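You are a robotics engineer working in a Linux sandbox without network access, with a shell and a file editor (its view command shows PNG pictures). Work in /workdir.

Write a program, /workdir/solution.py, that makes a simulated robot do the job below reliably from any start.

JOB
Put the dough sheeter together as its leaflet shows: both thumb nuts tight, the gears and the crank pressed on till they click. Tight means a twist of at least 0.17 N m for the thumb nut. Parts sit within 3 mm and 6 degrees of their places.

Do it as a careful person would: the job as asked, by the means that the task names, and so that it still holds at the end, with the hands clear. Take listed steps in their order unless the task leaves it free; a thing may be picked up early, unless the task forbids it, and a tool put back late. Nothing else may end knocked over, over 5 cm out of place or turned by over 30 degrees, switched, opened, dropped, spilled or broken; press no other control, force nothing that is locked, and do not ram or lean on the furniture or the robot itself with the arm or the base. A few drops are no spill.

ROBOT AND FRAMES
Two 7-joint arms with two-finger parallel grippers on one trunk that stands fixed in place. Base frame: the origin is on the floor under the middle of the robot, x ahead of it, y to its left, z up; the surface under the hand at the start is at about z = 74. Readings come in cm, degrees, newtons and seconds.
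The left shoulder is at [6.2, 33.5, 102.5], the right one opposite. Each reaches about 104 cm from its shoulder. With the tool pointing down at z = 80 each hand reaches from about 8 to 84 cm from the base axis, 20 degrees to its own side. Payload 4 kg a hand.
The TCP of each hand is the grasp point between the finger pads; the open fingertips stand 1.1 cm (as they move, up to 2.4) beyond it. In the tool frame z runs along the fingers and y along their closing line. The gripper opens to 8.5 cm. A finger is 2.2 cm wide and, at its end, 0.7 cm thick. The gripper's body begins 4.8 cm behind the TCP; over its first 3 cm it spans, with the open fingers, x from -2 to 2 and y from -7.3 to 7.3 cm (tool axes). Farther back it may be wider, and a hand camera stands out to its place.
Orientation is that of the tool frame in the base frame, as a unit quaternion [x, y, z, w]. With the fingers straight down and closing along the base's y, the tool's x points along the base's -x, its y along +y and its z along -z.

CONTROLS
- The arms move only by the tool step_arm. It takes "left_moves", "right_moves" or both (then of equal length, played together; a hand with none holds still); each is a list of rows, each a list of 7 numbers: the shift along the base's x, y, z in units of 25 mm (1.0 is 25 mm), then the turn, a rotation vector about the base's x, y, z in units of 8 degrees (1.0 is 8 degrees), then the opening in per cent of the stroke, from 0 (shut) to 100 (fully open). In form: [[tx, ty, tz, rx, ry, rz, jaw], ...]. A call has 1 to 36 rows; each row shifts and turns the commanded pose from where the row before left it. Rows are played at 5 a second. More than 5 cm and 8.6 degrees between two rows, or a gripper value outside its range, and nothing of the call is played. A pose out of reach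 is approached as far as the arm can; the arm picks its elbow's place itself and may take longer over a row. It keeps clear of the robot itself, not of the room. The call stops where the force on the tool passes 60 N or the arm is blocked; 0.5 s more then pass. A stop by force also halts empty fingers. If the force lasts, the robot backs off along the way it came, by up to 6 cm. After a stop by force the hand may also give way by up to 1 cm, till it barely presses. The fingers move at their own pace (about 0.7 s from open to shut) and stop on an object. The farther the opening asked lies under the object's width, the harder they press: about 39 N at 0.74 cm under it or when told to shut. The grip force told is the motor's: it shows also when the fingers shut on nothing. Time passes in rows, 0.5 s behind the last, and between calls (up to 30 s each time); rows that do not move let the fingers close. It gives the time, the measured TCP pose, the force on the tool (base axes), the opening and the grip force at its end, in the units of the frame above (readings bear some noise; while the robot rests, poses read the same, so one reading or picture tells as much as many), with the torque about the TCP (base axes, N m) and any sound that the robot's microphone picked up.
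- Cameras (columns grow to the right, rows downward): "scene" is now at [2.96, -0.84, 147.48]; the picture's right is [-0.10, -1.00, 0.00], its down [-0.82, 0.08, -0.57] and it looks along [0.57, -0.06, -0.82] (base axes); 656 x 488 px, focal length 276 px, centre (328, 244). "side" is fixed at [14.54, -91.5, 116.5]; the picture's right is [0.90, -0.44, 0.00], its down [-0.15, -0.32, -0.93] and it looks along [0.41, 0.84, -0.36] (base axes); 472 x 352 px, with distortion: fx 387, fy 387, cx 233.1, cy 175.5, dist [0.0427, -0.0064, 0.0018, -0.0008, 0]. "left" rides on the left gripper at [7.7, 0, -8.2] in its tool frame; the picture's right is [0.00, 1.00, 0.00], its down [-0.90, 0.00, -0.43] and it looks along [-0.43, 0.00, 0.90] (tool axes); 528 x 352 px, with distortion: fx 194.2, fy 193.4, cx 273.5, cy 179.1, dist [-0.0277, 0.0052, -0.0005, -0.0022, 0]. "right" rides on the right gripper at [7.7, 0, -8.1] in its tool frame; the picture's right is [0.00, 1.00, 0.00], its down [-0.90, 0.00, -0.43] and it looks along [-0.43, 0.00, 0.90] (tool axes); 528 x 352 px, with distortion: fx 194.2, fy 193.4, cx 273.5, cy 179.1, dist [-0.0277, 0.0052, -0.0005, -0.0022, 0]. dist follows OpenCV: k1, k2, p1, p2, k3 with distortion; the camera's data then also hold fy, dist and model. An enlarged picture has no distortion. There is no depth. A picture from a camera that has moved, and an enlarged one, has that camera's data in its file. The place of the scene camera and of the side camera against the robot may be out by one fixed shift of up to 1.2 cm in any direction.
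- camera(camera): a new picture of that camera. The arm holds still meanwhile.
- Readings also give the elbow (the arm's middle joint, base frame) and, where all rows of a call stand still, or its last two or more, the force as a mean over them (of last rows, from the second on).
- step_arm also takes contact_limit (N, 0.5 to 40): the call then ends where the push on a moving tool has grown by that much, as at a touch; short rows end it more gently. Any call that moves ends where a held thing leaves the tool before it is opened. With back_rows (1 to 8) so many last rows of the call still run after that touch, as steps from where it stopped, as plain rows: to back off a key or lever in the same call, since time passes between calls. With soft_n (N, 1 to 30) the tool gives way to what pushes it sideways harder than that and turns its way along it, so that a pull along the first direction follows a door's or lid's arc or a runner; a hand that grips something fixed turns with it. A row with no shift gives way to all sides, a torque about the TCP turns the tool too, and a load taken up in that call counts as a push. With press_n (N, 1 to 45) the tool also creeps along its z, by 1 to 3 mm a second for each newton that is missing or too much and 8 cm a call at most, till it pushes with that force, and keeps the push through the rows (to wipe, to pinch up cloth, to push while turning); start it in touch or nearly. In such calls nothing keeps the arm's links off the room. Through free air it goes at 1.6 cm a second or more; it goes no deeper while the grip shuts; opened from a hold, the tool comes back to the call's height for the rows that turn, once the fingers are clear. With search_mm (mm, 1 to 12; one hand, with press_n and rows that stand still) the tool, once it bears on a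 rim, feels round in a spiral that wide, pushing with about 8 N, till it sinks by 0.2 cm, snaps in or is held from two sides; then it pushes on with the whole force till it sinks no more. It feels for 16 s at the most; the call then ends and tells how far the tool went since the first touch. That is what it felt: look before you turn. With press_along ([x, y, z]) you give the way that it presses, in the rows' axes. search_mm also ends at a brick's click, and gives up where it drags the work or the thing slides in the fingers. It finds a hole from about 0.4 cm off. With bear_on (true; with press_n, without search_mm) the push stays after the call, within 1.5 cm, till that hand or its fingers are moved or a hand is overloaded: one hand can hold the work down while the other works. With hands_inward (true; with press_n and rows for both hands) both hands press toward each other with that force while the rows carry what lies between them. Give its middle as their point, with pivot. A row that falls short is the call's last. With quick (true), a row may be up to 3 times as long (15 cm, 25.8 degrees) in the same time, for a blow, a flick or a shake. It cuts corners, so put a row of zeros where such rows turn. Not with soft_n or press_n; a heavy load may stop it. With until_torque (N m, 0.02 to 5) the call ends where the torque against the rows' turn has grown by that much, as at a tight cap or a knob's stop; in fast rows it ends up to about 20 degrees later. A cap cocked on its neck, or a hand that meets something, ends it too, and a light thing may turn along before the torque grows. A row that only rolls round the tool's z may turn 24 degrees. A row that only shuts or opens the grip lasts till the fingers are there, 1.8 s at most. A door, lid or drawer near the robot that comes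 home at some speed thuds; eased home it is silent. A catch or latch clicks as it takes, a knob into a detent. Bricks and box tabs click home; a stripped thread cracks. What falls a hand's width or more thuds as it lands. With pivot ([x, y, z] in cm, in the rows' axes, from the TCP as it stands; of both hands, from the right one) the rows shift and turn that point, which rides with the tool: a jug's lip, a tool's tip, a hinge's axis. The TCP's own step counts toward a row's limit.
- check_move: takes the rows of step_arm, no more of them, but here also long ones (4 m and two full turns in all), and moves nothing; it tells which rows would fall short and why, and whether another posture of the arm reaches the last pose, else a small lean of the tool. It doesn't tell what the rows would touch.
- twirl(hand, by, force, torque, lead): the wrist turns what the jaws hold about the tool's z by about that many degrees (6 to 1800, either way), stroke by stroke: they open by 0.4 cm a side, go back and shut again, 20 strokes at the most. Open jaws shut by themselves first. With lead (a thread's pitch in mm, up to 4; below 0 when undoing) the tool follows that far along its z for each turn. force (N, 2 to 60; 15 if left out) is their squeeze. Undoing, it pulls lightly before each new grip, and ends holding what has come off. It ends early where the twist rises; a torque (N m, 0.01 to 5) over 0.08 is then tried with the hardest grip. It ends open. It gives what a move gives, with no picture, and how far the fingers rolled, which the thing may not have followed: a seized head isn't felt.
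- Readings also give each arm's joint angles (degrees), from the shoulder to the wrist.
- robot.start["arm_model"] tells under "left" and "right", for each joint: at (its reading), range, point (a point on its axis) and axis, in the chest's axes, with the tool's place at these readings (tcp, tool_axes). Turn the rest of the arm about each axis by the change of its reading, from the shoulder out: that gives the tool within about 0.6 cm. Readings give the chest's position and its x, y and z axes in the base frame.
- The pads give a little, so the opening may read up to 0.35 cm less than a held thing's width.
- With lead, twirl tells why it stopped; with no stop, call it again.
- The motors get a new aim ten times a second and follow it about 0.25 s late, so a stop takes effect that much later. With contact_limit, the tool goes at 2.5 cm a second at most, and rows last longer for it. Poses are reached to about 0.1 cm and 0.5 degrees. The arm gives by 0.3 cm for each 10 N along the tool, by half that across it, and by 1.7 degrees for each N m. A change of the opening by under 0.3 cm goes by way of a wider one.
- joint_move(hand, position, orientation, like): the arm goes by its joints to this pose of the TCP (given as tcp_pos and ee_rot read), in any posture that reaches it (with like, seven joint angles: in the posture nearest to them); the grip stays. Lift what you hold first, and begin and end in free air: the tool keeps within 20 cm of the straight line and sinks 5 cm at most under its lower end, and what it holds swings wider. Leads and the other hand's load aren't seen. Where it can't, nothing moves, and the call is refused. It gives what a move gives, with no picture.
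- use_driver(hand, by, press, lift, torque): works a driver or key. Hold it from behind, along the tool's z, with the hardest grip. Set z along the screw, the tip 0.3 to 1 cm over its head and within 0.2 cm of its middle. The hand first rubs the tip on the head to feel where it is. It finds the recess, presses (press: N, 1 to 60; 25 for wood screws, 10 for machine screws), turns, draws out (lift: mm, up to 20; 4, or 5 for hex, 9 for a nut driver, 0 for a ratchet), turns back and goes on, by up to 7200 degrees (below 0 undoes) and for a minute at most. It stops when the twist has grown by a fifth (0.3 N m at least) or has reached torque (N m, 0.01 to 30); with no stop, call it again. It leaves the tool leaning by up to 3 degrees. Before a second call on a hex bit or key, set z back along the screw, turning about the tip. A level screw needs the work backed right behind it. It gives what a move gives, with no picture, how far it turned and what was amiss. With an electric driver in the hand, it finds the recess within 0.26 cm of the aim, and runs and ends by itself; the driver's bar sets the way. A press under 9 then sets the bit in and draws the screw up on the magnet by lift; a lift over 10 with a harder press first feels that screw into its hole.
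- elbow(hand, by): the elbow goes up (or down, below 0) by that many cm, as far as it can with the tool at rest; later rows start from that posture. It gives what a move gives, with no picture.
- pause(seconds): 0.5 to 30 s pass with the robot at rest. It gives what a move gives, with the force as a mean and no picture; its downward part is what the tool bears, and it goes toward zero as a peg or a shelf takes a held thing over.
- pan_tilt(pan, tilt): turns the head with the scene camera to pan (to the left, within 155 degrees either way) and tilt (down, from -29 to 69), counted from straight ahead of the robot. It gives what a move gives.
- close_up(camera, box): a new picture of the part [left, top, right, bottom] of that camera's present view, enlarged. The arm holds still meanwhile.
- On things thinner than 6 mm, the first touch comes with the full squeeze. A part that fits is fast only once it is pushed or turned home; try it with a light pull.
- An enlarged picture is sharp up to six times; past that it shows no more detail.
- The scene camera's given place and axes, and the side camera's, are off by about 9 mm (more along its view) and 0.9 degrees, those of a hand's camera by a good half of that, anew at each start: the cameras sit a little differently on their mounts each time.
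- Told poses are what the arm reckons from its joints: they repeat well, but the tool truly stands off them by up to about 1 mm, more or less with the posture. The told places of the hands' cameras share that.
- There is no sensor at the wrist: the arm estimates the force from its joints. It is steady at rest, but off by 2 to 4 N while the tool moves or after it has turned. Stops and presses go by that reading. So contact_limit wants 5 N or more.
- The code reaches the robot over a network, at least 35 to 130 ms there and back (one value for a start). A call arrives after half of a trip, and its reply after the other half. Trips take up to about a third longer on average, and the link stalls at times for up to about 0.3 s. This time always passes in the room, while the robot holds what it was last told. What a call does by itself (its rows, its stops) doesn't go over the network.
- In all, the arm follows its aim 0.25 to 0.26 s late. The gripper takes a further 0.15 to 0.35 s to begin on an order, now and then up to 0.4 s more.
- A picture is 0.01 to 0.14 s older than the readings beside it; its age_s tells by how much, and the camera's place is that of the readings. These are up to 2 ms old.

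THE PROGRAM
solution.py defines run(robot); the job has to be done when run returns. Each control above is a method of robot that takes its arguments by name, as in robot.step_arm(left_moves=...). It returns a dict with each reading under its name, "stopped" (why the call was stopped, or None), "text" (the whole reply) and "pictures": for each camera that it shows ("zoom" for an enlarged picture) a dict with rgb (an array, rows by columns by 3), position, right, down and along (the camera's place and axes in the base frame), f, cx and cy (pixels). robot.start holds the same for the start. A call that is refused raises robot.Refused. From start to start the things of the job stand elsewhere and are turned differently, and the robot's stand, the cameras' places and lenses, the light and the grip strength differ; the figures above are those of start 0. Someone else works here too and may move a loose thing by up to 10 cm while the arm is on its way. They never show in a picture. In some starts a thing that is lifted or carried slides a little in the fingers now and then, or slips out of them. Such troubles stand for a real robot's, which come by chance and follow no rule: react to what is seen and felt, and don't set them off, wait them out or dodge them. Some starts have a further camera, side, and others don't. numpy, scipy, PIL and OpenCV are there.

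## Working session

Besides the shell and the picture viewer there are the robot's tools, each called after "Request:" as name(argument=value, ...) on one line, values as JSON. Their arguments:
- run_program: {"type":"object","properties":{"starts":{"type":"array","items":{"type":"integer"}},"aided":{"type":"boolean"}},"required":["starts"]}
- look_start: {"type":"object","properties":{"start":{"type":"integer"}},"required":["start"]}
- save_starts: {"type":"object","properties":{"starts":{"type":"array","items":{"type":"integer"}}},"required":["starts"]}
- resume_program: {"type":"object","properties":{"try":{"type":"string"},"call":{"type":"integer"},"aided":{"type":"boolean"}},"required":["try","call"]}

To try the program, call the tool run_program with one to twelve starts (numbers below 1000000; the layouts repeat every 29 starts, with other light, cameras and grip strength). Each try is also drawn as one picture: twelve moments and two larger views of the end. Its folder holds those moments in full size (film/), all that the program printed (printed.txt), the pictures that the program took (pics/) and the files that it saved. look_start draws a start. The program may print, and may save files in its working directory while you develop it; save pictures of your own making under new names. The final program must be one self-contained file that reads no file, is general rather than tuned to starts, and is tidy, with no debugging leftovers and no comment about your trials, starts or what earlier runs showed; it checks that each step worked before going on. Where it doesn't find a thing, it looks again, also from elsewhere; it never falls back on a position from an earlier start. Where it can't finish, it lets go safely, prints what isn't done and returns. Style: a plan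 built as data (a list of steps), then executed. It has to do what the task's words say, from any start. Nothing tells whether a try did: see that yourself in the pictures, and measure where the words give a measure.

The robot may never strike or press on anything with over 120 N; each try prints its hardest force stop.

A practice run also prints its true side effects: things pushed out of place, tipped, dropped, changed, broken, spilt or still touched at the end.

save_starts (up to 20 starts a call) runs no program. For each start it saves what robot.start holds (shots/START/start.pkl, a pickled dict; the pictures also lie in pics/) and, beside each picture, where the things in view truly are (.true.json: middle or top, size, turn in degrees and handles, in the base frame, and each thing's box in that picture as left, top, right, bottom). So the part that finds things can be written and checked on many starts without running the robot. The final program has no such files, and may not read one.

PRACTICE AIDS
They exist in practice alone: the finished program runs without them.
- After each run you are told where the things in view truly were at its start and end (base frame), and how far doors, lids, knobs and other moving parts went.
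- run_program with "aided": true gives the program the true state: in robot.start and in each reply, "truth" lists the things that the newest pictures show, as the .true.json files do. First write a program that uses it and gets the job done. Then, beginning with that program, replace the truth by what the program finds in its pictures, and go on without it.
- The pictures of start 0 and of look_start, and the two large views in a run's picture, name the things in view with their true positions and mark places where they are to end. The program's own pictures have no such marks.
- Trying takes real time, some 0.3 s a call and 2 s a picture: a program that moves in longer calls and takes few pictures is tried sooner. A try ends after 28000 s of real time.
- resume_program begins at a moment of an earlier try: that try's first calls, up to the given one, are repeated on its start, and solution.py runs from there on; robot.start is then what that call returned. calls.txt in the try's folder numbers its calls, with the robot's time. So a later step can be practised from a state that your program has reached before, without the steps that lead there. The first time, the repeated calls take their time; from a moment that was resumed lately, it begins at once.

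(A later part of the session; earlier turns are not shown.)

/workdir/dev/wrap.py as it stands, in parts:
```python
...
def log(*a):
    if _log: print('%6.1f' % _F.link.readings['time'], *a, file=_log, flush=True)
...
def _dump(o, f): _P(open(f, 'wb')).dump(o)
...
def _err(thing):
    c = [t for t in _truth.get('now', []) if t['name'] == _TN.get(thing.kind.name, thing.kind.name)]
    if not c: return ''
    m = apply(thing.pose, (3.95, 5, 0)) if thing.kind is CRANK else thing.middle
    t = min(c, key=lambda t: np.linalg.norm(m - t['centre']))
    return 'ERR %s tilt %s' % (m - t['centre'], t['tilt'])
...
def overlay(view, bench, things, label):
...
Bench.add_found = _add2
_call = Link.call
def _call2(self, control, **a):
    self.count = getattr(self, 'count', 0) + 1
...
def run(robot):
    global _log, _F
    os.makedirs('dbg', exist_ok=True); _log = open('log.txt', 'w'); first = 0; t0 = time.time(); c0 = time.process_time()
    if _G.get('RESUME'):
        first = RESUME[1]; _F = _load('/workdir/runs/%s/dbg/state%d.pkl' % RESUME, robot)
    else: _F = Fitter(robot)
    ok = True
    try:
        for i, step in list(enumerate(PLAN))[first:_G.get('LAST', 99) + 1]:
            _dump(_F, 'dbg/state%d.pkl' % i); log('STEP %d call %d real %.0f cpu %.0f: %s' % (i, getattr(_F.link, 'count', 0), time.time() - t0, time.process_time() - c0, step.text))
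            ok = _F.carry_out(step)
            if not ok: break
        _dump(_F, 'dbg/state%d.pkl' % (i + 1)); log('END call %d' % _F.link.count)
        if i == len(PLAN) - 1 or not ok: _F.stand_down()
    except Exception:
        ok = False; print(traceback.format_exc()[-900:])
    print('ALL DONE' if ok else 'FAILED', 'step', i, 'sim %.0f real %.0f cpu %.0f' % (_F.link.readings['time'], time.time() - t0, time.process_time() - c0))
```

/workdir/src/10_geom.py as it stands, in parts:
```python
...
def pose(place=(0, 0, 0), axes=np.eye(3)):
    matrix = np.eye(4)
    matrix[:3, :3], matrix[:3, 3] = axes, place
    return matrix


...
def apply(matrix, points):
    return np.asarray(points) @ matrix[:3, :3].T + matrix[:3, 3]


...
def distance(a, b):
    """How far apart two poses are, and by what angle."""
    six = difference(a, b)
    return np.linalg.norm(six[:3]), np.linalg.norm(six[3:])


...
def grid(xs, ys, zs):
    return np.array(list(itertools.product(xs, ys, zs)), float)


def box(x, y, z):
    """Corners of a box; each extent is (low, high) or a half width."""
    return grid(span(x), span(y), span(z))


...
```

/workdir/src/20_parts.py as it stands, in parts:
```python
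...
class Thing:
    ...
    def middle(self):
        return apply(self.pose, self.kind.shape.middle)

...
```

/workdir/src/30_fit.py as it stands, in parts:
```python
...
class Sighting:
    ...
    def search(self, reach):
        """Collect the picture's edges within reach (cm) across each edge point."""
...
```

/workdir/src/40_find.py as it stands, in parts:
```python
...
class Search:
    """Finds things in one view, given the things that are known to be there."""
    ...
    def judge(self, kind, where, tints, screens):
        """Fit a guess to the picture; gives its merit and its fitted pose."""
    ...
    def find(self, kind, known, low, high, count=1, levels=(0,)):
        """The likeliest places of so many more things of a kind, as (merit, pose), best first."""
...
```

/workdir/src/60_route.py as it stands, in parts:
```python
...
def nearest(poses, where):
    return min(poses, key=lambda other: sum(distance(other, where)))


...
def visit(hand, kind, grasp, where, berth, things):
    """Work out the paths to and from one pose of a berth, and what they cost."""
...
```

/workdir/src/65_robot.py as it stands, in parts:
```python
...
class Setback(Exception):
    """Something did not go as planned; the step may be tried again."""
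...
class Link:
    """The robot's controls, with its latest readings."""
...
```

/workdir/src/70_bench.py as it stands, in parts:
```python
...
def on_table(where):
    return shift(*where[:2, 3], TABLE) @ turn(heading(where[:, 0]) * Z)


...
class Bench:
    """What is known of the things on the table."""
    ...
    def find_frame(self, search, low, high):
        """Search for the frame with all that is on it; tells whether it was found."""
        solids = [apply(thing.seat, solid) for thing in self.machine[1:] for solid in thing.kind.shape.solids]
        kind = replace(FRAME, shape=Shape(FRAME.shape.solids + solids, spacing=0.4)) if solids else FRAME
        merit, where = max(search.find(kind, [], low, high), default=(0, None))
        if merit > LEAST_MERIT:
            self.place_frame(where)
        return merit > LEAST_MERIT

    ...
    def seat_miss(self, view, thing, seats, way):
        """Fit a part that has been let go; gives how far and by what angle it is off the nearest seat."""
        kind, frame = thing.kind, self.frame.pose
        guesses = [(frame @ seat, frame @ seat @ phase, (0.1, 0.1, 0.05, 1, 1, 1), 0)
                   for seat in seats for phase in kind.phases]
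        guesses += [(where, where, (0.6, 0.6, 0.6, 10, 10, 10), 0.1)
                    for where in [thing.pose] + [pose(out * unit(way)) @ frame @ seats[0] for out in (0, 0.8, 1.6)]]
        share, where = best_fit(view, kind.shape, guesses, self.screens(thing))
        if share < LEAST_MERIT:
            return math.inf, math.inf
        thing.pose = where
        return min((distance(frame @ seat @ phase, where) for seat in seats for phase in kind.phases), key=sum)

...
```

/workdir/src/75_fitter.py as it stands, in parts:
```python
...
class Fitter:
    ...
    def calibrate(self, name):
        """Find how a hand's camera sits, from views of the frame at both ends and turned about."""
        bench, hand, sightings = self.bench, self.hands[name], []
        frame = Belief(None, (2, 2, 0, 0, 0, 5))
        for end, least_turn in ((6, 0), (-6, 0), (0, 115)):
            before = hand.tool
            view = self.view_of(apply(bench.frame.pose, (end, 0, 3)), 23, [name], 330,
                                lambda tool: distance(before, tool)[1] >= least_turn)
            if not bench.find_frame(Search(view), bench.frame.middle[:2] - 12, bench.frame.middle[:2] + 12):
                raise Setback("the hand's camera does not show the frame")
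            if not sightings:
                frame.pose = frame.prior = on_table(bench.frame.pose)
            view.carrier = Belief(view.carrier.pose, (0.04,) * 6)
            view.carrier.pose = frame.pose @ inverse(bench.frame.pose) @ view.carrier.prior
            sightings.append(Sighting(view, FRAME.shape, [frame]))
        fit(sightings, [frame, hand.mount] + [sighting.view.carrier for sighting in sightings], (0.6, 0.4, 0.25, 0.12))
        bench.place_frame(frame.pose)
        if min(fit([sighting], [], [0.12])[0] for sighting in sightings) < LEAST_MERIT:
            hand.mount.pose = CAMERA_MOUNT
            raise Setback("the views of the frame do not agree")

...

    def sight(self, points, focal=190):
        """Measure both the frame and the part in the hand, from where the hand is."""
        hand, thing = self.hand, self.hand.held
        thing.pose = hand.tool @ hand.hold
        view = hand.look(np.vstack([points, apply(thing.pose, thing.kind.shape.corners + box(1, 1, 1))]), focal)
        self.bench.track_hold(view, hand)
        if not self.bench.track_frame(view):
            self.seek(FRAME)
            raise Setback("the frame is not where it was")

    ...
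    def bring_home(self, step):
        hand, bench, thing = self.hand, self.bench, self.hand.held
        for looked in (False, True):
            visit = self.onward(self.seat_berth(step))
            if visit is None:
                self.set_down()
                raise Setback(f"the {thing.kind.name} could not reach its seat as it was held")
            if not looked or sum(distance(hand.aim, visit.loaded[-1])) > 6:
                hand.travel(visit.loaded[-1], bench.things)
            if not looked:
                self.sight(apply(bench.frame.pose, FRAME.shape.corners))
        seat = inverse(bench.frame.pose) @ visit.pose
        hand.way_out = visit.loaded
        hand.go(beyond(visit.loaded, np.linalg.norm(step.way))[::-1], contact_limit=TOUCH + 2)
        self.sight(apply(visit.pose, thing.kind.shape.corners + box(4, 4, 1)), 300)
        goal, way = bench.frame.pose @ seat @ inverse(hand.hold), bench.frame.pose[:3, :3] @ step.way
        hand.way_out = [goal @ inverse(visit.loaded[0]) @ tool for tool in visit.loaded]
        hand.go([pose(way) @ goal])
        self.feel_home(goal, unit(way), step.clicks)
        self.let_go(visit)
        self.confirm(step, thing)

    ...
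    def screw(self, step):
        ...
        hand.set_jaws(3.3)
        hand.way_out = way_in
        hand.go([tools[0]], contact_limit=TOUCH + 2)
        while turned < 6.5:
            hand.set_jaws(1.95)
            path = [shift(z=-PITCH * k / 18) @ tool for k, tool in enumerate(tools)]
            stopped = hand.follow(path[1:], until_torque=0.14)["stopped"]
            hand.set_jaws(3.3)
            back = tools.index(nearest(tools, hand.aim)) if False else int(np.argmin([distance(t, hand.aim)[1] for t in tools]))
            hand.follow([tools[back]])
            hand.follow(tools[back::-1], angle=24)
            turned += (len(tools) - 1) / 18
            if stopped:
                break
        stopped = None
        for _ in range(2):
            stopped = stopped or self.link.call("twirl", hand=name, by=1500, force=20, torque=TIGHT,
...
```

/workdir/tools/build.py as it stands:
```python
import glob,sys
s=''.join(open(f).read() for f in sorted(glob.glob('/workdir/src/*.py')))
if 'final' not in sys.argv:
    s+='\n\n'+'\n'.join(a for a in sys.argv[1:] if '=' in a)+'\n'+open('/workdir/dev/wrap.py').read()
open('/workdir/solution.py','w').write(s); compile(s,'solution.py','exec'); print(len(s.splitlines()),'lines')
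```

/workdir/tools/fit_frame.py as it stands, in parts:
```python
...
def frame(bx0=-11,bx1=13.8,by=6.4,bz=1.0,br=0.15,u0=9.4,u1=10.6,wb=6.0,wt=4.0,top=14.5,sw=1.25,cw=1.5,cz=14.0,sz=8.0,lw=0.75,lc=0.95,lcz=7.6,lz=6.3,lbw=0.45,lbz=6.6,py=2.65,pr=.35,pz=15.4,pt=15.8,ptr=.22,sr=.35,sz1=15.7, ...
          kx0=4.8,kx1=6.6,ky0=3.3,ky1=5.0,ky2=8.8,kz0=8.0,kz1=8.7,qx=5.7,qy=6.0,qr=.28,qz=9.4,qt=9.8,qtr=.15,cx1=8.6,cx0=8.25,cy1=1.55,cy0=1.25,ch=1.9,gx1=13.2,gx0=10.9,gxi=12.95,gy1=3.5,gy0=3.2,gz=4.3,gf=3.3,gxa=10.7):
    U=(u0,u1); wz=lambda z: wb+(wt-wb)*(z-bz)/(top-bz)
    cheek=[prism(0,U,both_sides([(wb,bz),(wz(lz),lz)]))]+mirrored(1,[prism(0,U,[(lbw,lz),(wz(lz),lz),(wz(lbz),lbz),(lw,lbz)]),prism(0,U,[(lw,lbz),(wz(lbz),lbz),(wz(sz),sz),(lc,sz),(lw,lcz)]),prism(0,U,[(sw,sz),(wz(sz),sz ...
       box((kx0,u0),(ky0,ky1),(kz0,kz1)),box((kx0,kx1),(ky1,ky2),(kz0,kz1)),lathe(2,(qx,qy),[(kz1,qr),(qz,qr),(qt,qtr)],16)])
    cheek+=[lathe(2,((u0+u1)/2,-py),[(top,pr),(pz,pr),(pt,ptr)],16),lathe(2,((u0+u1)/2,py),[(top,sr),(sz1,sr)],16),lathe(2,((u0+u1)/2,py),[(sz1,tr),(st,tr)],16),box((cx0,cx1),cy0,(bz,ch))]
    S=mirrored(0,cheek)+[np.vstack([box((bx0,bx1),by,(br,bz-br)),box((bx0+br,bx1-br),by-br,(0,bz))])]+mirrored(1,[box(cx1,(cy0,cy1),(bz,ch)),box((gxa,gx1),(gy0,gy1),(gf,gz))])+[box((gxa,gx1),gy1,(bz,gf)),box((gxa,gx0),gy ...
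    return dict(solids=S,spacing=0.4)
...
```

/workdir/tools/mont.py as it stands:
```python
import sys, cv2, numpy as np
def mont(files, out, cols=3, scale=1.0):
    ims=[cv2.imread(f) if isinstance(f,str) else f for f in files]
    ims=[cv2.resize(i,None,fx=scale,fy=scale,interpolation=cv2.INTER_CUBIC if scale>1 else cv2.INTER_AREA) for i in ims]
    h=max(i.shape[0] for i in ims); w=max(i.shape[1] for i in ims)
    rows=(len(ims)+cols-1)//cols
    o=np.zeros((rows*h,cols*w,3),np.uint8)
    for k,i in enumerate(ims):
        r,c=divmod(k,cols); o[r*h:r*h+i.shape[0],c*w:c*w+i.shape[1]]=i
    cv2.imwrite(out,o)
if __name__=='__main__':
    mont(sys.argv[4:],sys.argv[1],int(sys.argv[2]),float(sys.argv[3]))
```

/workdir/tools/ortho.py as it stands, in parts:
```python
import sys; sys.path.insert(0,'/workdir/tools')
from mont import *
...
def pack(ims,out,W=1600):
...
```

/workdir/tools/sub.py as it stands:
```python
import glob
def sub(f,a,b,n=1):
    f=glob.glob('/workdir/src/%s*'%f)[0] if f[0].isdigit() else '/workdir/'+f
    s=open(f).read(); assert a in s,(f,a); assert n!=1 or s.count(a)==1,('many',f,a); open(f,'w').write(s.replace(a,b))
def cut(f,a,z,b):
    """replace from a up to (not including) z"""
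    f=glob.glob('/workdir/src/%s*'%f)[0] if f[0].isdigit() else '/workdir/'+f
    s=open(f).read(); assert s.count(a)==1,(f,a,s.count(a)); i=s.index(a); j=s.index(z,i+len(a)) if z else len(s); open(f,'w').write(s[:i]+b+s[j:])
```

Request:
run_program(starts=[9], aided=true)

```text
start 9: the program ran to its end; ended at 303 s after 137 calls; force stops 0; side effects: none; picture: runs/019_start9/film.png
truly, at the start (base frame, cm): sheeter frame middle [44.0, 2.8, 82.9], turned -99.0 degrees; roller scraper middle [47.1, 40.8, 75.8], turned -5.0 degrees; steel roller middle [47.5, 20.5, 76.5], turned -90.0 degrees; blue roller middle [46.3, 27.5, 76.5], turned -90.0 degrees; bearing block middle [28.5, -11.6, 75.8], turned -35.0 degrees; bearing cap middle [28.2, -3.7, 76.2], turned 15.0 degrees; feed shelf middle [42.4, -26.9, 75.0], turned -14.0 degrees; bearing block middle [25.6, -23.7, 75.8], turned 98.0 degrees; bearing cap middle [26.4, 6.3, 76.2], turned 25.0 degrees; feed shelf middle [34.9, -40.7, 75.0], turned 154.0 degrees; tie bar middle [37.4, 34.1, 75.1], turned -172.0 degrees; gear guard middle [58.3, -45.8, 80.2], turned -128.0 degrees; thumb nut middle [36.1, -14.3, 74.9], turned -25.0 degrees; thumb nut middle [45.2, -18.3, 74.9], turned -163.0 degrees; brass gear middle [56.6, -17.6, 76.5], turned -180.0 degrees; black gear middle [56.6, -22.4, 76.5], turned -180.0 degrees
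truly, at the end (base frame, cm): sheeter frame middle [44.0, 2.8, 82.9], turned -99.0 degrees; roller scraper middle [44.2, 4.0, 77.2], turned -99.0 degrees; steel roller middle [47.5, 20.5, 76.5], turned -90.0 degrees; blue roller middle [46.3, 27.5, 76.5], turned -90.0 degrees; bearing block middle [28.5, -11.6, 75.8], turned -35.0 degrees; bearing cap middle [28.2, -3.7, 76.2], turned 15.0 degrees; feed shelf middle [42.4, -26.9, 75.0], turned -14.0 degrees; bearing block middle [25.6, -23.7, 75.8], turned 98.0 degrees; bearing cap middle [26.4, 6.3, 76.2], turned 25.0 degrees; feed shelf middle [34.9, -40.7, 75.0], turned 154.0 degrees; tie bar middle [37.4, 34.1, 75.1], turned -172.0 degrees; gear guard middle [58.3, -45.8, 80.2], turned -128.0 degrees; thumb nut middle [36.1, -14.3, 74.9], turned -25.0 degrees; thumb nut middle [45.2, -18.3, 74.9], turned -163.0 degrees; brass gear middle [56.6, -17.6, 76.5], turned -180.0 degrees; black gear middle [56.6, -22.4, 76.5], turned -180.0 degrees
Setback (find the frame and the parts): the views of the frame do not agree
Setback (lay the scraper in the base's channel): the scraper does not sit right
Setback (lay the scraper in the base's channel): no grasp reaches the scraper
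Setback (lay the scraper in the base's channel): the fingers did not close properly on the scraper
Setback (lay the scraper in the base's channel): no grasp reaches the scraper
Setback (lay the scraper in the base's channel): no grasp reaches the scraper
Setback (lay the scraper in the base's channel): no grasp reaches the scraper
Setback (lay the scraper in the base's channel): no grasp reaches the scraper
FAILED step 2 sim 303 real 288 cpu 95
```

```bash
cd /workdir && cat > tools/ov.py <<'E'
import sys,glob,cv2; sys.path.insert(0,'/workdir/tools')
from ortho import pack
d=sorted(glob.glob('/workdir/runs/%s'%sys.argv[1].replace('_','_start')))[-1]
ims=[]; W=528
for a in sys.argv[2:]:
    if a[0]=='w': W=int(a[1:]); continue
    if '_' in a: d=sorted(glob.glob('/workdir/runs/%s'%a.replace('_','_start')))[-1]; continue
    for f in sorted(glob.glob(d+('/dbg/%03d_*.jpg'%int(a) if a.isdigit() else '/dbg/*%s*.jpg'%a))):
        im=cv2.imread(f); k=W/im.shape[1]; ims.append(cv2.resize(im,None,fx=k,fy=k,interpolation=cv2.INTER_AREA))
pack(ims,'a')
E
cut -c1-260 runs/019_start9/log.txt | head -70; python3 tools/ov.py 019_9 3 4 5 6 7 8 9 10 11
```

```text
   0.0 STEP 0 call 0 real 0 cpu 0: find the frame and the parts
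  23.4   #1 found leaflet [76.88 -0.86 87.75]  1.1s
  45.5   calibrate right [0. 0. 0. 0. 0. 0.] frame [57.51  8.4  82.95] yaw -173.1 up [0. 0. 1.] low 0.00 ERR [13.51  5.6   0.05] tilt 0 3.9s
  45.5 Setback (find the frame and the parts): the views of the frame do not agree
  55.8   #2 found leaflet [76.88 -0.86 87.75]  1.5s
  78.2   calibrate right [-0.34 -0.41 -0.68  0.02 -0.29 -0.09] frame [43.96  2.81 82.95] yaw -99.2 up [0. 0. 1.] low 0.00 ERR [-0.04  0.01  0.05] tilt 0 4.3s
 100.7   calibrate left [-0.44 -0.06  0.14 -0.49 -0.07 -0.48] frame [44.01  2.83 82.95] yaw -99.2 up [0. 0. 1.] low 0.00 ERR [0.01 0.03 0.05] tilt 0 4.0s
 100.7   #2 found leaflet [76.84 -1.27 86.93]  1.3s
 100.7   #2 found box lid [ 39.3  -58.13  78.8 ]  0.4s
 100.7   #2 found blue roller [46.63 27.72 76.05] ERR [ 0.33  0.22 -0.45] tilt 90 0.5s
 100.7   #2 found steel roller [47.63 20.54 76.44] ERR [ 0.13  0.04 -0.06] tilt 90 2.1s
 100.7   #2 found gear guard [ 58.36 -45.73  80.27] ERR [0.06 0.07 0.07] tilt 0 1.6s
 100.7   #2 found divider rack 0.8s
 100.7   #2 found gear rack [ 56.46 -22.88  74.99]  1.1s
 100.7   #2 found cap rack [31.79 11.07 75.39]  0.7s
 100.7   #2 found roller rack [45.79 24.18 74.23]  0.7s
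 100.7   #2 found scraper [47.06 40.83 75.86] ERR [-0.04  0.03  0.06] tilt 0 0.7s
 100.7   #2 found feed shelf [ 42.64 -27.    74.73] ERR [ 0.24 -0.1  -0.27] tilt 0 [ 35.13 -40.91  74.73] ERR [ 0.23 -0.21 -0.27] tilt 0 2.6s
 100.7   #2 found tie bar [37.3  34.   75.32] ERR [-0.1  -0.1   0.22] tilt 0 2.4s
 100.7   #2 found bearing cap [26.41  6.3  76.21] ERR [ 0.01 -0.    0.01] tilt 0 [28.28 -3.71 76.17] ERR [ 0.08 -0.01 -0.03] tilt 0 1.9s
 100.7   #2 found crank [ 54.13 -38.21  74.97]  2.7s
 100.7   #2 found black gear [ 56.59 -22.3   76.78] ERR [-0.01  0.1   0.28] tilt 90 1.9s
 100.7   #2 found brass gear [ 56.6  -17.53  76.72] ERR [0.   0.07 0.22] tilt 90 1.3s
 100.7   #2 found bearing block [ 25.71 -23.79  75.78] ERR [ 0.11 -0.09 -0.02] tilt 0 [ 28.57 -11.65  75.75] ERR [ 0.07 -0.05 -0.05] tilt 0 3.3s
 100.7   #2 found thumb nut [ 45.35 -18.3   74.91] ERR [0.15 0.   0.01] tilt 0 [ 36.15 -14.34  74.95] ERR [ 0.05 -0.04  0.05] tilt 0 2.8s
 100.7 STEP 1 call 66 real 126 cpu 52: make room round the frame
 100.7   route thumb nut left cost 0.1 w 2.4 tilts [0] open [3.9]  0.4s
 100.7   route thumb nut left cost 0.1 w 2.4 tilts [0] open [3.9]  0.1s
 100.7   route bearing cap left cost 2.2 w 7.2 tilts [0] open [8.5]  0.6s
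 100.7   route bearing cap left cost 2.5 w 7.2 tilts [0] open [8.5]  0.1s
 100.7   route bearing cap left cost 2.2 w 7.2 tilts [0] open [8.5]  0.1s
 100.7   route bearing cap left cost 2.5 w 7.2 tilts [0] open [8.5]  0.1s
 100.7   route bearing block left cost 0.1 w 2.0 tilts [0] open [3.5]  0.2s
 100.7   route bearing block left cost 0.1 w 2.0 tilts [0] open [3.5]  0.0s
 100.7   route steel roller left cost 2.5 w 4.0 tilts [20] open [4.7]  0.9s
 100.7 STEP 2 call 66 real 130 cpu 55: lay the scraper in the base's channel
 100.7   route scraper left cost 1.3 w 0.8 tilts [0, 0] open [2.3, 2.3]  0.4s
 133.8   #4 settle scraper 0.59/118 d[ 0.01 -0.02  0.07 -0.11 -0.12 -0.03] [47.06 40.82 75.79] yaw -4.7 up [0. 0. 1.] low -0.02 ERR [-0.04  0.02 -0.01] tilt 0 0.2s
 133.8   #3 study scraper 0.59/118 d[ 0.   -0.01 -0.07  0.1   0.03 -0.04] [47.06 40.82 75.79] yaw -4.7 up [0. 0. 1.] low -0.02 ERR [-0.04  0.02 -0.01] tilt 0 0.9s
 133.8   route scraper left cost 1.3 w 0.8 tilts [0, 0] open [2.3, 2.3]  0.1s
 139.2   #5 settle scraper 0.59/98 d[ 0.05 -0.    0.04 -0.24  0.03  0.01] [47.11 40.82 75.83] yaw -4.7 up [-0. -0.  1.] low 0.03 ERR [0.01 0.02 0.03] tilt 0 0.3s
 148.8   pick scraper True w 0.68 0.4s
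 152.0   #6 track_hold scraper 0.65/72 d[ 0.05  0.01  0.02  0.21 -0.92 -0.12]  ERR [ 0.03 -0.13 -0.04] tilt 0 0.6s
 152.0   #7 track_frame frame 0.57/209 d[ 0.03  0.   -0.03 -0.03  0.05 -0.02]  ERR [ 0.01 -0.01  0.02] tilt 0 0.0s
 160.9   #8 track_hold scraper 0.57/72 d[-0.02 -0.01 -0.02 -0.05  0.17  0.02]  ERR [0.03 0.01 0.  ] tilt 0 0.8s
 160.9   #9 track_frame frame 0.60/115 d[-0.    0.02  0.03  0.09 -0.06  0.05]  ERR [0.02 0.   0.05] tilt 0 0.0s
 165.7     c82 step_arm left {'contact_limit': 7} [44.54, 5.96, 79.31] F [0.9, -0.2, -1.0] T [0.13, 0.1, 0.02] w 0.68 stopped in row 10 (left hand): the force on the tool changed by as much as was asked  
 165.7   feel_home tool-goal in frame [ 0.02  0.01 -0.01] rot [0.12 0.45 0.01] 0.0s
 168.7   #10 track_frame frame 0.58/288 d[ 0.   -0.02  0.01 -0.1   0.05  0.03]  ERR [ 0.01 -0.01  0.06] tilt 0 0.0s
 168.7   #11 seat_miss scraper 0.56/95 d[ 0.18 -0.02  2.24  1.31  4.18  0.04] [2.21 3.93] ERR [0.12 0.26 2.26] tilt 0 0.1s
 168.7 Setback (lay the scraper in the base's channel): the scraper does not sit right
 168.7   route scraper left cost 2.6 w 0.8 tilts [0, 4] open [2.3, 2.3]  0.2s
 173.4   #12 settle scraper 0.61/50 d[ 1.07 -0.01 -3.59 -0.97 -3.74 -0.09] [44.35  4.98 75.81] yaw 80.8 up [-0.  0.  1.] low 0.00 ERR [ 0.15  0.98 -1.39] tilt 0 0.3s
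 173.4   pick scraper False w 2.27 0.4s
 173.4   route scraper NONE 0.9s
 173.4   route scraper NONE 1.4s
 173.4   route scraper NONE 0.0s
 173.4   route scraper NONE 1.3s
 173.4   route scraper NONE 0.0s
 173.4 Setback (lay the scraper in the base's channel): no grasp reaches the scraper
 173.4   route scraper NONE 0.9s
 183.7   #14 track_frame frame 0.54/409 d[-0.04 -0.    0.    0.    0.05  0.02]  ERR [0.02 0.03 0.06] tilt 0 0.1s
 183.7   #15 settle scraper 0.61/116 d[-0.83  0.01  0.4  -0.25  0.13 -0.04] [44.46  3.56 81.14] yaw -99.2 up [-0.02 -0.03  1.  ] low 5.18 ERR [ 0.26 -0.44  3.94] tilt 0 0.3s
 183.7   #13 study scraper 0.61/116 d[  -1.36   -0.28    5.33    1.44    2.46 -179.96] [44.46  3.56 81.14] yaw -99.2 up [-0.02 -0.03  1.  ] low 5.18 ERR [ 0.26 -0.44  3.94] tilt 0 1.0s
 183.7   route scraper left cost 1.5 w 0.8 tilts [0, 2] open [2.3, 2.3]  0.1s
 196.3   #16 settle scraper 0.43/110 d[ 1.55 -0.22 -0.55 -2.85 -3.64  0.06] [44.09  2.18 80.56] yaw -98.9 up [ 0.05 -0.08  1.  ] low 4.30 ERR [-0.11 -1.82  3.36] tilt 0 0.3s
 196.3   pick scraper False w 2.30 0.4s
 196.3   route scraper left cost 3.7 w 0.8 tilts [0, 5] open [2.3, 2.3]  0.4s
 200.9   #17 settle scraper 0.60/96 d[-0.38  0.16 -0.47  3.39  2.53 -0.06] [44.14  2.46 80.07] yaw -99.1 up [ 0.   -0.02  1.  ] low 4.22 ERR [-0.06 -1.54  2.87] tilt 0 0.3s
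 200.9   pick scraper False w 2.30 0.4s
```

View /workdir/view/a.png

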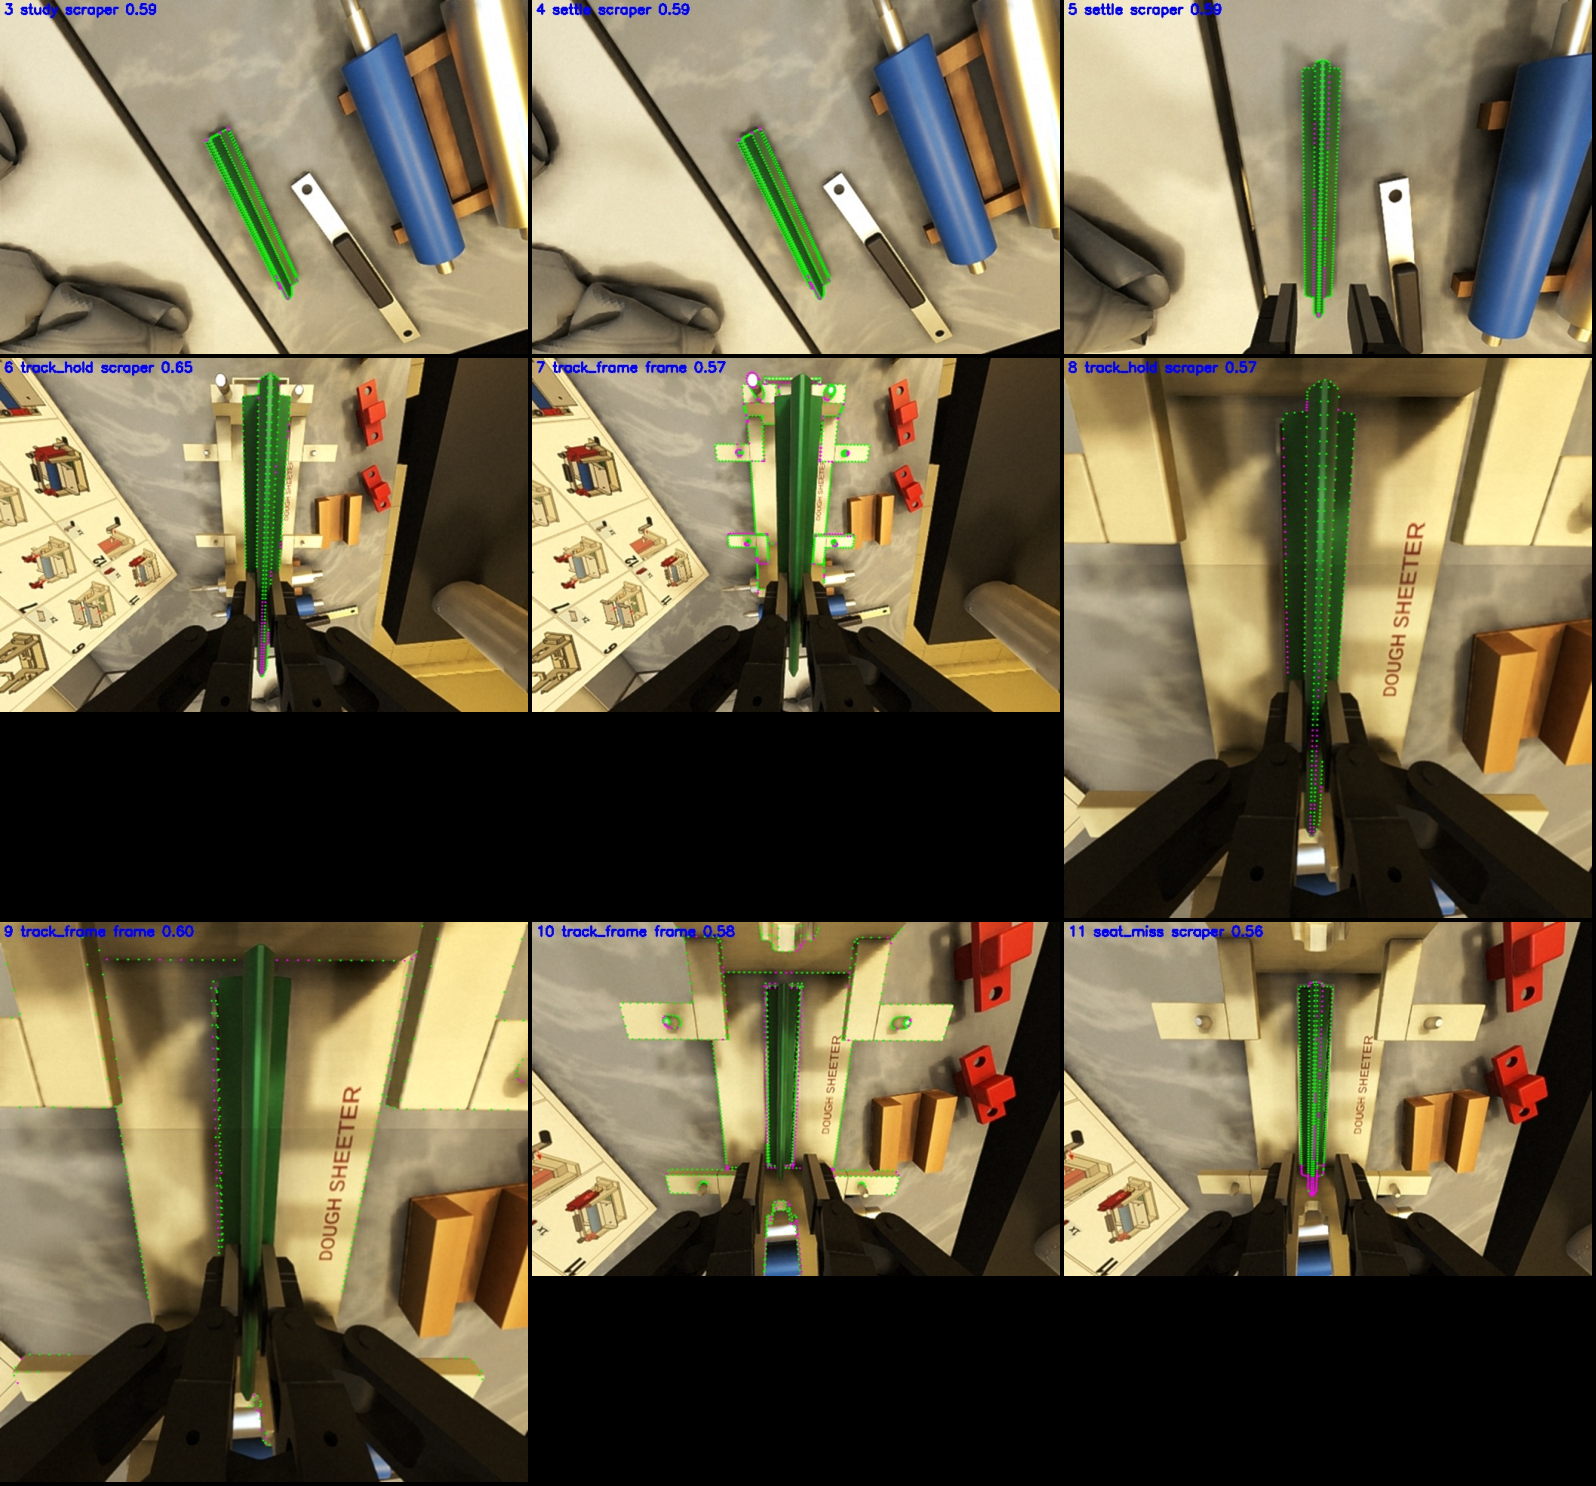

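```bash
cd /workdir && python3 - <<'E'
import sys; sys.path.insert(0,'/workdir/tools')
from sub import *
sub('70','(0.6, 0.6, 0.6, 10, 10, 10), 0.1)','(0.6, 0.6, 0.6, 10, 10, 10), 0.25)')
sub('75','''            if not bench.find_frame(Search(view), bench.frame.middle[:2] - 12, bench.frame.middle[:2] + 12):
                raise Setback("the hand's camera does not show the frame")
''','''            if not bench.find_frame(Search(view), bench.frame.middle[:2] - 12, bench.frame.middle[:2] + 12):
                raise Setback("the hand's camera does not show the frame")
''')
cut('70','        merit, where = max(search.find(kind, [], low, high), default=(0, None))','        if merit > LEAST','''        found = search.find(kind, [], low, high)
        if self.frame.pose is not None:
            places = [pose(offset) @ on_table(self.frame.pose) for offset in grid((-1.5, 0, 1.5), (-1.5, 0, 1.5), [0])]
            found += [search.judge(kind, where, search.masks[None].astype(np.float32), []) for where in places]
        merit, where = max(found, key=lambda entry: entry[0], default=(0, None))
''')
sub('75','''self.sight(apply(visit.pose, thing.kind.shape.corners + box(4, 4, 1)), 300)''','''self.sight(apply(visit.pose, thing.kind.shape.corners + box(4, 4, 1)))''')
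sub('75','def sight(self, points, focal=190):','def sight(self, points):')
sub('75','corners + box(1, 1, 1))]), focal)','corners + box(1, 1, 1))]))')
sub('75','back = tools.index(nearest(tools, hand.aim)) if False else int(np.argmin([distance(t, hand.aim)[1] for t in tools]))','back = np.argmin([distance(tool, hand.aim)[1] for tool in tools])')
sub('dev/wrap.py','_call = Link.call\n','''_ff = Bench.find_frame
def _ff2(self, search, *a):
    if _log: _n[0] += 1; _dump((self, search.view, a, {}, _truth.get('now')), 'dbg/%03d_find_frame.pkl' % _n[0])
    r = _ff(self, search, *a)
    if _log:
        im, sh = overlay(search.view, self, self.machine, '%d frame' % _n[0]); cv2.imwrite('dbg/%03d_find_frame.jpg' % _n[0], im); log('  #%d find_frame' % _n[0], r, sh, _err(self.frame) if r else '')
    return r
Bench.find_frame = _ff2
_call = Link.call
''')
E
python3 tools/build.py VERBOSE=1
```

```text
2018 lines
```

Request:
run_program(starts=[9,3,4,7], aided=true)

```text
start 9: the program ran to its end; ended at 1169 s after 433 calls; force stops 0; side effects: none; picture: runs/020_start9/film.png
truly, at the start (base frame, cm): sheeter frame middle [44.0, 2.8, 82.9], turned -99.0 degrees; roller scraper middle [47.1, 40.8, 75.8], turned -5.0 degrees; steel roller middle [47.5, 20.5, 76.5], turned -90.0 degrees; blue roller middle [46.3, 27.5, 76.5], turned -90.0 degrees; bearing block middle [28.5, -11.6, 75.8], turned -35.0 degrees; bearing cap middle [28.2, -3.7, 76.2], turned 15.0 degrees; feed shelf middle [42.4, -26.9, 75.0], turned -14.0 degrees; bearing block middle [25.6, -23.7, 75.8], turned 98.0 degrees; bearing cap middle [26.4, 6.3, 76.2], turned 25.0 degrees; feed shelf middle [34.9, -40.7, 75.0], turned 154.0 degrees; tie bar middle [37.4, 34.1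, 75.1], turned -172.0 degrees; gear guard middle [58.3, -45.8, 80.2], turned -128.0 degrees; thumb nut middle [36.1, -14.3, 74.9], turned -25.0 degrees; thumb nut middle [45.2, -18.3, 74.9], turned -163.0 degrees; brass gear middle [56.6, -17.6, 76.5], turned -180.0 degrees; black gear middle [56.6, -22.4, 76.5], turned -180.0 degrees
truly, at the end (base frame, cm): sheeter frame middle [44.0, 2.8, 82.9], turned -99.0 degrees; roller scraper middle [44.2, 4.0, 77.2], turned -99.0 degrees; steel roller middle [43.9, 2.0, 81.2], turned 171.0 degrees; blue roller middle [44.3, 4.8, 85.5], turned -9.0 degrees; bearing block middle [42.6, -5.7, 84.0], turned 81.0 degrees; bearing cap middle [45.7, 13.7, 88.5], turned 80.0 degrees; feed shelf middle [50.1, 3.0, 83.6], turned 81.0 degrees; bearing block middle [45.8, 13.7, 84.0], turned 81.0 degrees; bearing cap middle [42.7, -5.7, 88.5], turned 81.0 degrees; feed shelf middle [38.3, 5.0, 83.6], turned -99.0 degrees; tie bar middle [46.9, 3.5, 90.4], turned 81.0 degrees; gear guard middle [58.3, -45.8, 80.2], turned -128.0 degrees; thumb nut middle [48.4, 13.2, 91.0], turned -40.0 degrees; thumb nut middle [45.3, -6.1, 91.0], turned -163.0 degrees; brass gear middle [27.2, -10.4, 76.1], turned 30.0 degrees; black gear middle [56.6, -22.4, 76.5], turned -180.0 degrees
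Setback (slide a bearing block in at the plain end): the bearing block slipped out of the fingers
Setback (slide a bearing block in at the plain end): the bearing block slipped out of the fingers
Setback (set a feed shelf on the pins of the other side): the feed shelf slipped out of the fingers
Setback (set a bearing cap on the plain end): the bearing cap slipped out of the fingers
Setback (screw the gear end's thumb nut tight): the nut did not come tight: None
Setback (press the brass gear on the steel roller): joint_move was refused: it found no way there; nothing moved
Setback (press the brass gear on the steel roller): joint_move was refused: it found no way there; nothing moved
Setback (press the brass gear on the steel roller): joint_move was refused: it found no way there; nothing moved
Setback (press the brass gear on the steel roller): joint_move was refused: it found no way there; nothing moved
Setback (press the brass gear on the steel roller): joint_move was refused: it found no way there; nothing moved
Setback (press the brass gear on the steel roller): joint_move was refused: it found no way there; nothing moved
Setback (press the brass gear on the steel roller): joint_move was refused: it found no way there; nothing moved
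FAILED step 16 sim 1169 real 1332 cpu 129

start 3: the program ran to its end; ended at 268 s after 159 calls; force stops 0; side effects: none; picture: runs/020_start3/film.png
truly, at the start (base frame, cm): sheeter frame middle [51.8, 13.3, 82.9], turned -98.0 degrees; roller scraper middle [48.4, 52.2, 75.8], turned 0.0 degrees; steel roller middle [47.5, 30.5, 76.5], turned -90.0 degrees; blue roller middle [46.3, 37.5, 76.5], turned -90.0 degrees; bearing block middle [34.0, 3.4, 75.8], turned -20.0 degrees; bearing cap middle [25.1, 18.1, 76.3], turned 86.0 degrees; feed shelf middle [38.4, -21.1, 75.0], turned 166.0 degrees; bearing block middle [26.2, -21.1, 75.8], turned 59.0 degrees; bearing cap middle [29.5, 33.2, 76.2], turned -60.0 degrees; feed shelf middle [35.0, -33.5, 75.0], turned -9.0 degrees; tie bar middle [38.4, 44.5, 75.1], turned -173.0 degrees; gear guard middle [45.0, -6.4, 80.2], turned 81.0 degrees; thumb nut middle [28.7, 1.6, 74.9], turned 57.0 degrees; thumb nut middle [53.6, -3.6, 74.9], turned 50.0 degrees; brass gear middle [56.6, -7.6, 76.5], turned -180.0 degrees; black gear middle [56.6, -12.4, 76.5], turned -180.0 degrees
truly, at the end (base frame, cm): sheeter frame middle [51.8, 13.3, 82.9], turned -98.0 degrees; roller scraper middle [52.0, 14.5, 77.2], turned -98.0 degrees; steel roller middle [47.5, 30.5, 76.5], turned -90.0 degrees; blue roller middle [46.3, 37.5, 76.5], turned -90.0 degrees; bearing block middle [34.0, 3.4, 75.8], turned -20.0 degrees; bearing cap middle [25.1, 18.1, 76.3], turned 86.0 degrees; feed shelf middle [38.4, -21.1, 75.0], turned 166.0 degrees; bearing block middle [26.2, -21.1, 75.8], turned 59.0 degrees; bearing cap middle [29.5, 33.2, 76.2], turned -60.0 degrees; feed shelf middle [35.0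, -33.5, 75.0], turned -9.0 degrees; tie bar middle [38.4, 44.5, 75.1], turned -173.0 degrees; gear guard middle [45.0, -6.4, 80.2], turned 81.0 degrees; thumb nut middle [28.7, 1.6, 74.9], turned 57.0 degrees; thumb nut middle [53.6, -3.6, 74.9], turned 50.0 degrees; brass gear middle [56.6, -7.6, 76.5], turned -180.0 degrees; black gear middle [56.6, -12.4, 76.5], turned -180.0 degrees
Setback (make room round the frame): no grasp reaches the thumb nut
Setback (make room round the frame): no grasp reaches the thumb nut
Setback (make room round the frame): no grasp reaches the thumb nut
Setback (make room round the frame): no grasp reaches the thumb nut
Setback (make room round the frame): the thumb nut is not where it seemed to be
Setback (make room round the frame): the bearing block is not where it seemed to be
Setback (lay the steel roller in the lower slots): the steel roller is not where it seemed to be
Setback (lay the steel roller in the lower slots): the steel roller is not where it seemed to be
Setback (lay the steel roller in the lower slots): the steel roller is not where it seemed to be
Setback (lay the steel roller in the lower slots): the steel roller is not where it seemed to be
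Setback (lay the steel roller in the lower slots): the steel roller is not where it seemed to be
Setback (lay the steel roller in the lower slots): the steel roller is not where it seemed to be
Setback (lay the steel roller in the lower slots): the steel roller is not where it seemed to be
FAILED step 3 sim 268 real 382 cpu 128

start 4: the program ran to its end; ended at 1678 s after 490 calls; force stops 0; side effects: none; picture: runs/020_start4/film.png
truly, at the start (base frame, cm): sheeter frame middle [57.0, 1.3, 82.9], turned -96.0 degrees; roller scraper middle [42.7, 41.8, 75.8], turned -163.0 degrees; steel roller middle [52.6, 20.5, 76.5], turned -90.0 degrees; blue roller middle [51.3, 27.5, 76.5], turned -90.0 degrees; bearing block middle [33.0, 19.0, 75.8], turned 106.0 degrees; bearing cap middle [30.7, 27.1, 76.2], turned 10.0 degrees; feed shelf middle [42.2, -26.5, 75.0], turned 0.0 degrees; bearing block middle [42.4, -12.4, 75.8], turned -14.0 degrees; bearing cap middle [42.9, -2.9, 76.2], turned 0.0 degrees; feed shelf middle [41.0, -40.4, 75.0], turned -87.0 degrees; tie bar middle [49.7, 34.5, 75.1], turned 6.0 degrees; gear guard middle [73.6, -30.3, 80.2], turned 148.0 degrees; thumb nut middle [32.9, -15.7, 74.9], turned 102.0 degrees; thumb nut middle [42.9, -19.4, 74.9], turned 66.0 degrees; brass gear middle [61.6, -17.6, 76.5], turned 180.0 degrees; black gear middle [61.6, -22.4, 76.5], turned 180.0 degrees
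truly, at the end (base frame, cm): sheeter frame middle [57.0, 1.3, 82.9], turned -97.0 degrees; roller scraper middle [57.2, 2.5, 77.2], turned 83.0 degrees; steel roller middle [56.9, 0.5, 81.2], turned -7.0 degrees; blue roller middle [57.3, 3.4, 85.5], turned -7.0 degrees; bearing block middle [58.3, 12.3, 84.0], turned 84.0 degrees; bearing cap middle [56.0, -7.2, 88.5], turned 83.0 degrees; feed shelf middle [63.1, 1.8, 83.6], turned 84.0 degrees; bearing block middle [56.0, -7.2, 84.0], turned 83.0 degrees; bearing cap middle [58.2, 12.3, 88.5], turned -97.0 degrees; feed shelf middle [51.2, 3.1, 83.6], turned -97.0 degrees; tie bar middle [59.8, 2.3, 90.4], turned -97.0 degrees; gear guard middle [73.6, -30.3, 80.2], turned 148.0 degrees; thumb nut middle [58.7, -7.5, 91.0], turned 99.0 degrees; thumb nut middle [60.9, 12.0, 91.0], turned 81.0 degrees; brass gear middle [55.8, -9.1, 81.2], turned 173.0 degrees; black gear middle [38.1, -21.1, 76.1], turned -90.0 degrees
Setback (screw the gear end's thumb nut tight): the nut did not come tight: None
Setback (press the black gear on the blue roller): the black gear stopped -0.4 cm short of its seat
Setback (press the black gear on the blue roller): the black gear stopped -0.4 cm short of its seat
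Setback (press the black gear on the blue roller): the black gear stopped -0.4 cm short of its seat
Setback (press the black gear on the blue roller): the black gear stopped -0.4 cm short of its seat
Setback (press the black gear on the blue roller): the black gear stopped -0.4 cm short of its seat
Setback (press the black gear on the blue roller): the black gear stopped -0.4 cm short of its seat
Setback (press the black gear on the blue roller): the black gear stopped -0.3 cm short of its seat
FAILED step 17 sim 1678 real 2580 cpu 128

start 7: the program ran to its end; ended at 404 s after 178 calls; force stops 0; side effects: sheeter shelf0 is still touched; picture: runs/020_start7/film.png
truly, at the start (base frame, cm): sheeter frame middle [52.2, 7.1, 82.9], turned -96.0 degrees; roller scraper middle [32.1, 39.0, 75.8], turned 98.0 degrees; steel roller middle [52.5, 25.5, 76.5], turned -90.0 degrees; blue roller middle [51.3, 32.5, 76.5], turned -90.0 degrees; bearing block middle [65.4, 11.5, 75.8], turned 31.0 degrees; bearing cap middle [30.3, 14.8, 76.2], turned 41.0 degrees; feed shelf middle [51.2, -17.8, 75.0], turned -98.0 degrees; bearing block middle [33.1, -8.9, 75.8], turned -84.0 degrees; bearing cap middle [31.6, -20.6, 76.2], turned 179.0 degrees; feed shelf middle [43.5, -32.6, 75.0], turned 4.0 degrees; tie bar middle [59.7, 41.4, 75.1], turned 165.0 degrees; gear guard middle [38.5, -40.0, 80.2], turned 81.0 degrees; thumb nut middle [36.7, -16.4, 74.9], turned -156.0 degrees; thumb nut middle [72.3, -14.1, 74.9], turned -6.0 degrees; brass gear middle [61.6, -12.6, 76.5], turned -180.0 degrees; black gear middle [61.6, -17.4, 76.5], turned -180.0 degrees
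truly, at the end (base frame, cm): sheeter frame middle [52.2, 7.1, 82.9], turned -96.0 degrees; roller scraper middle [52.4, 8.3, 77.2], turned 84.0 degrees; steel roller middle [52.2, 6.2, 81.2], turned 174.0 degrees; blue roller middle [52.2, 7.6, 85.5], turned 174.0 degrees; bearing block middle [53.3, 18.1, 84.0], turned -96.0 degrees; bearing cap middle [30.3, 14.8, 76.2], turned 41.0 degrees; feed shelf middle [46.3, 8.8, 95.8], turned 85.0 degrees; bearing block middle [51.4, -1.5, 84.0], turned -96.0 degrees; bearing cap middle [31.6, -20.6, 76.2], turned 179.0 degrees; feed shelf middle [58.2, 7.7, 83.6], turned -96.0 degrees; tie bar middle [59.7, 41.4, 75.1], turned 165.0 degrees; gear guard middle [38.5, -40.0, 80.2], turned 81.0 degrees; thumb nut middle [36.7, -16.4, 74.9], turned -156.0 degrees; thumb nut middle [72.3, -14.1, 74.9], turned -6.0 degrees; brass gear middle [61.6, -12.6, 76.5], turned -180.0 degrees; black gear middle [61.6, -17.4, 76.5], turned -180.0 degrees
Setback (set a feed shelf on the pins of the other side): there is no place to set the feed shelf down
Setback (set a feed shelf on the pins of the other side): there is no place to set the feed shelf down
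Setback (set a feed shelf on the pins of the other side): there is no place to set the feed shelf down
Setback (set a feed shelf on the pins of the other side): there is no place to set the feed shelf down
Setback (set a feed shelf on the pins of the other side): there is no place to set the feed shelf down
Setback (set a feed shelf on the pins of the other side): there is no place to set the feed shelf down
Setback (set a feed shelf on the pins of the other side): there is no place to set the feed shelf down
The hands stay where they are: there is no place to set the feed shelf down
FAILED step 8 sim 404 real 448 cpu 84
```

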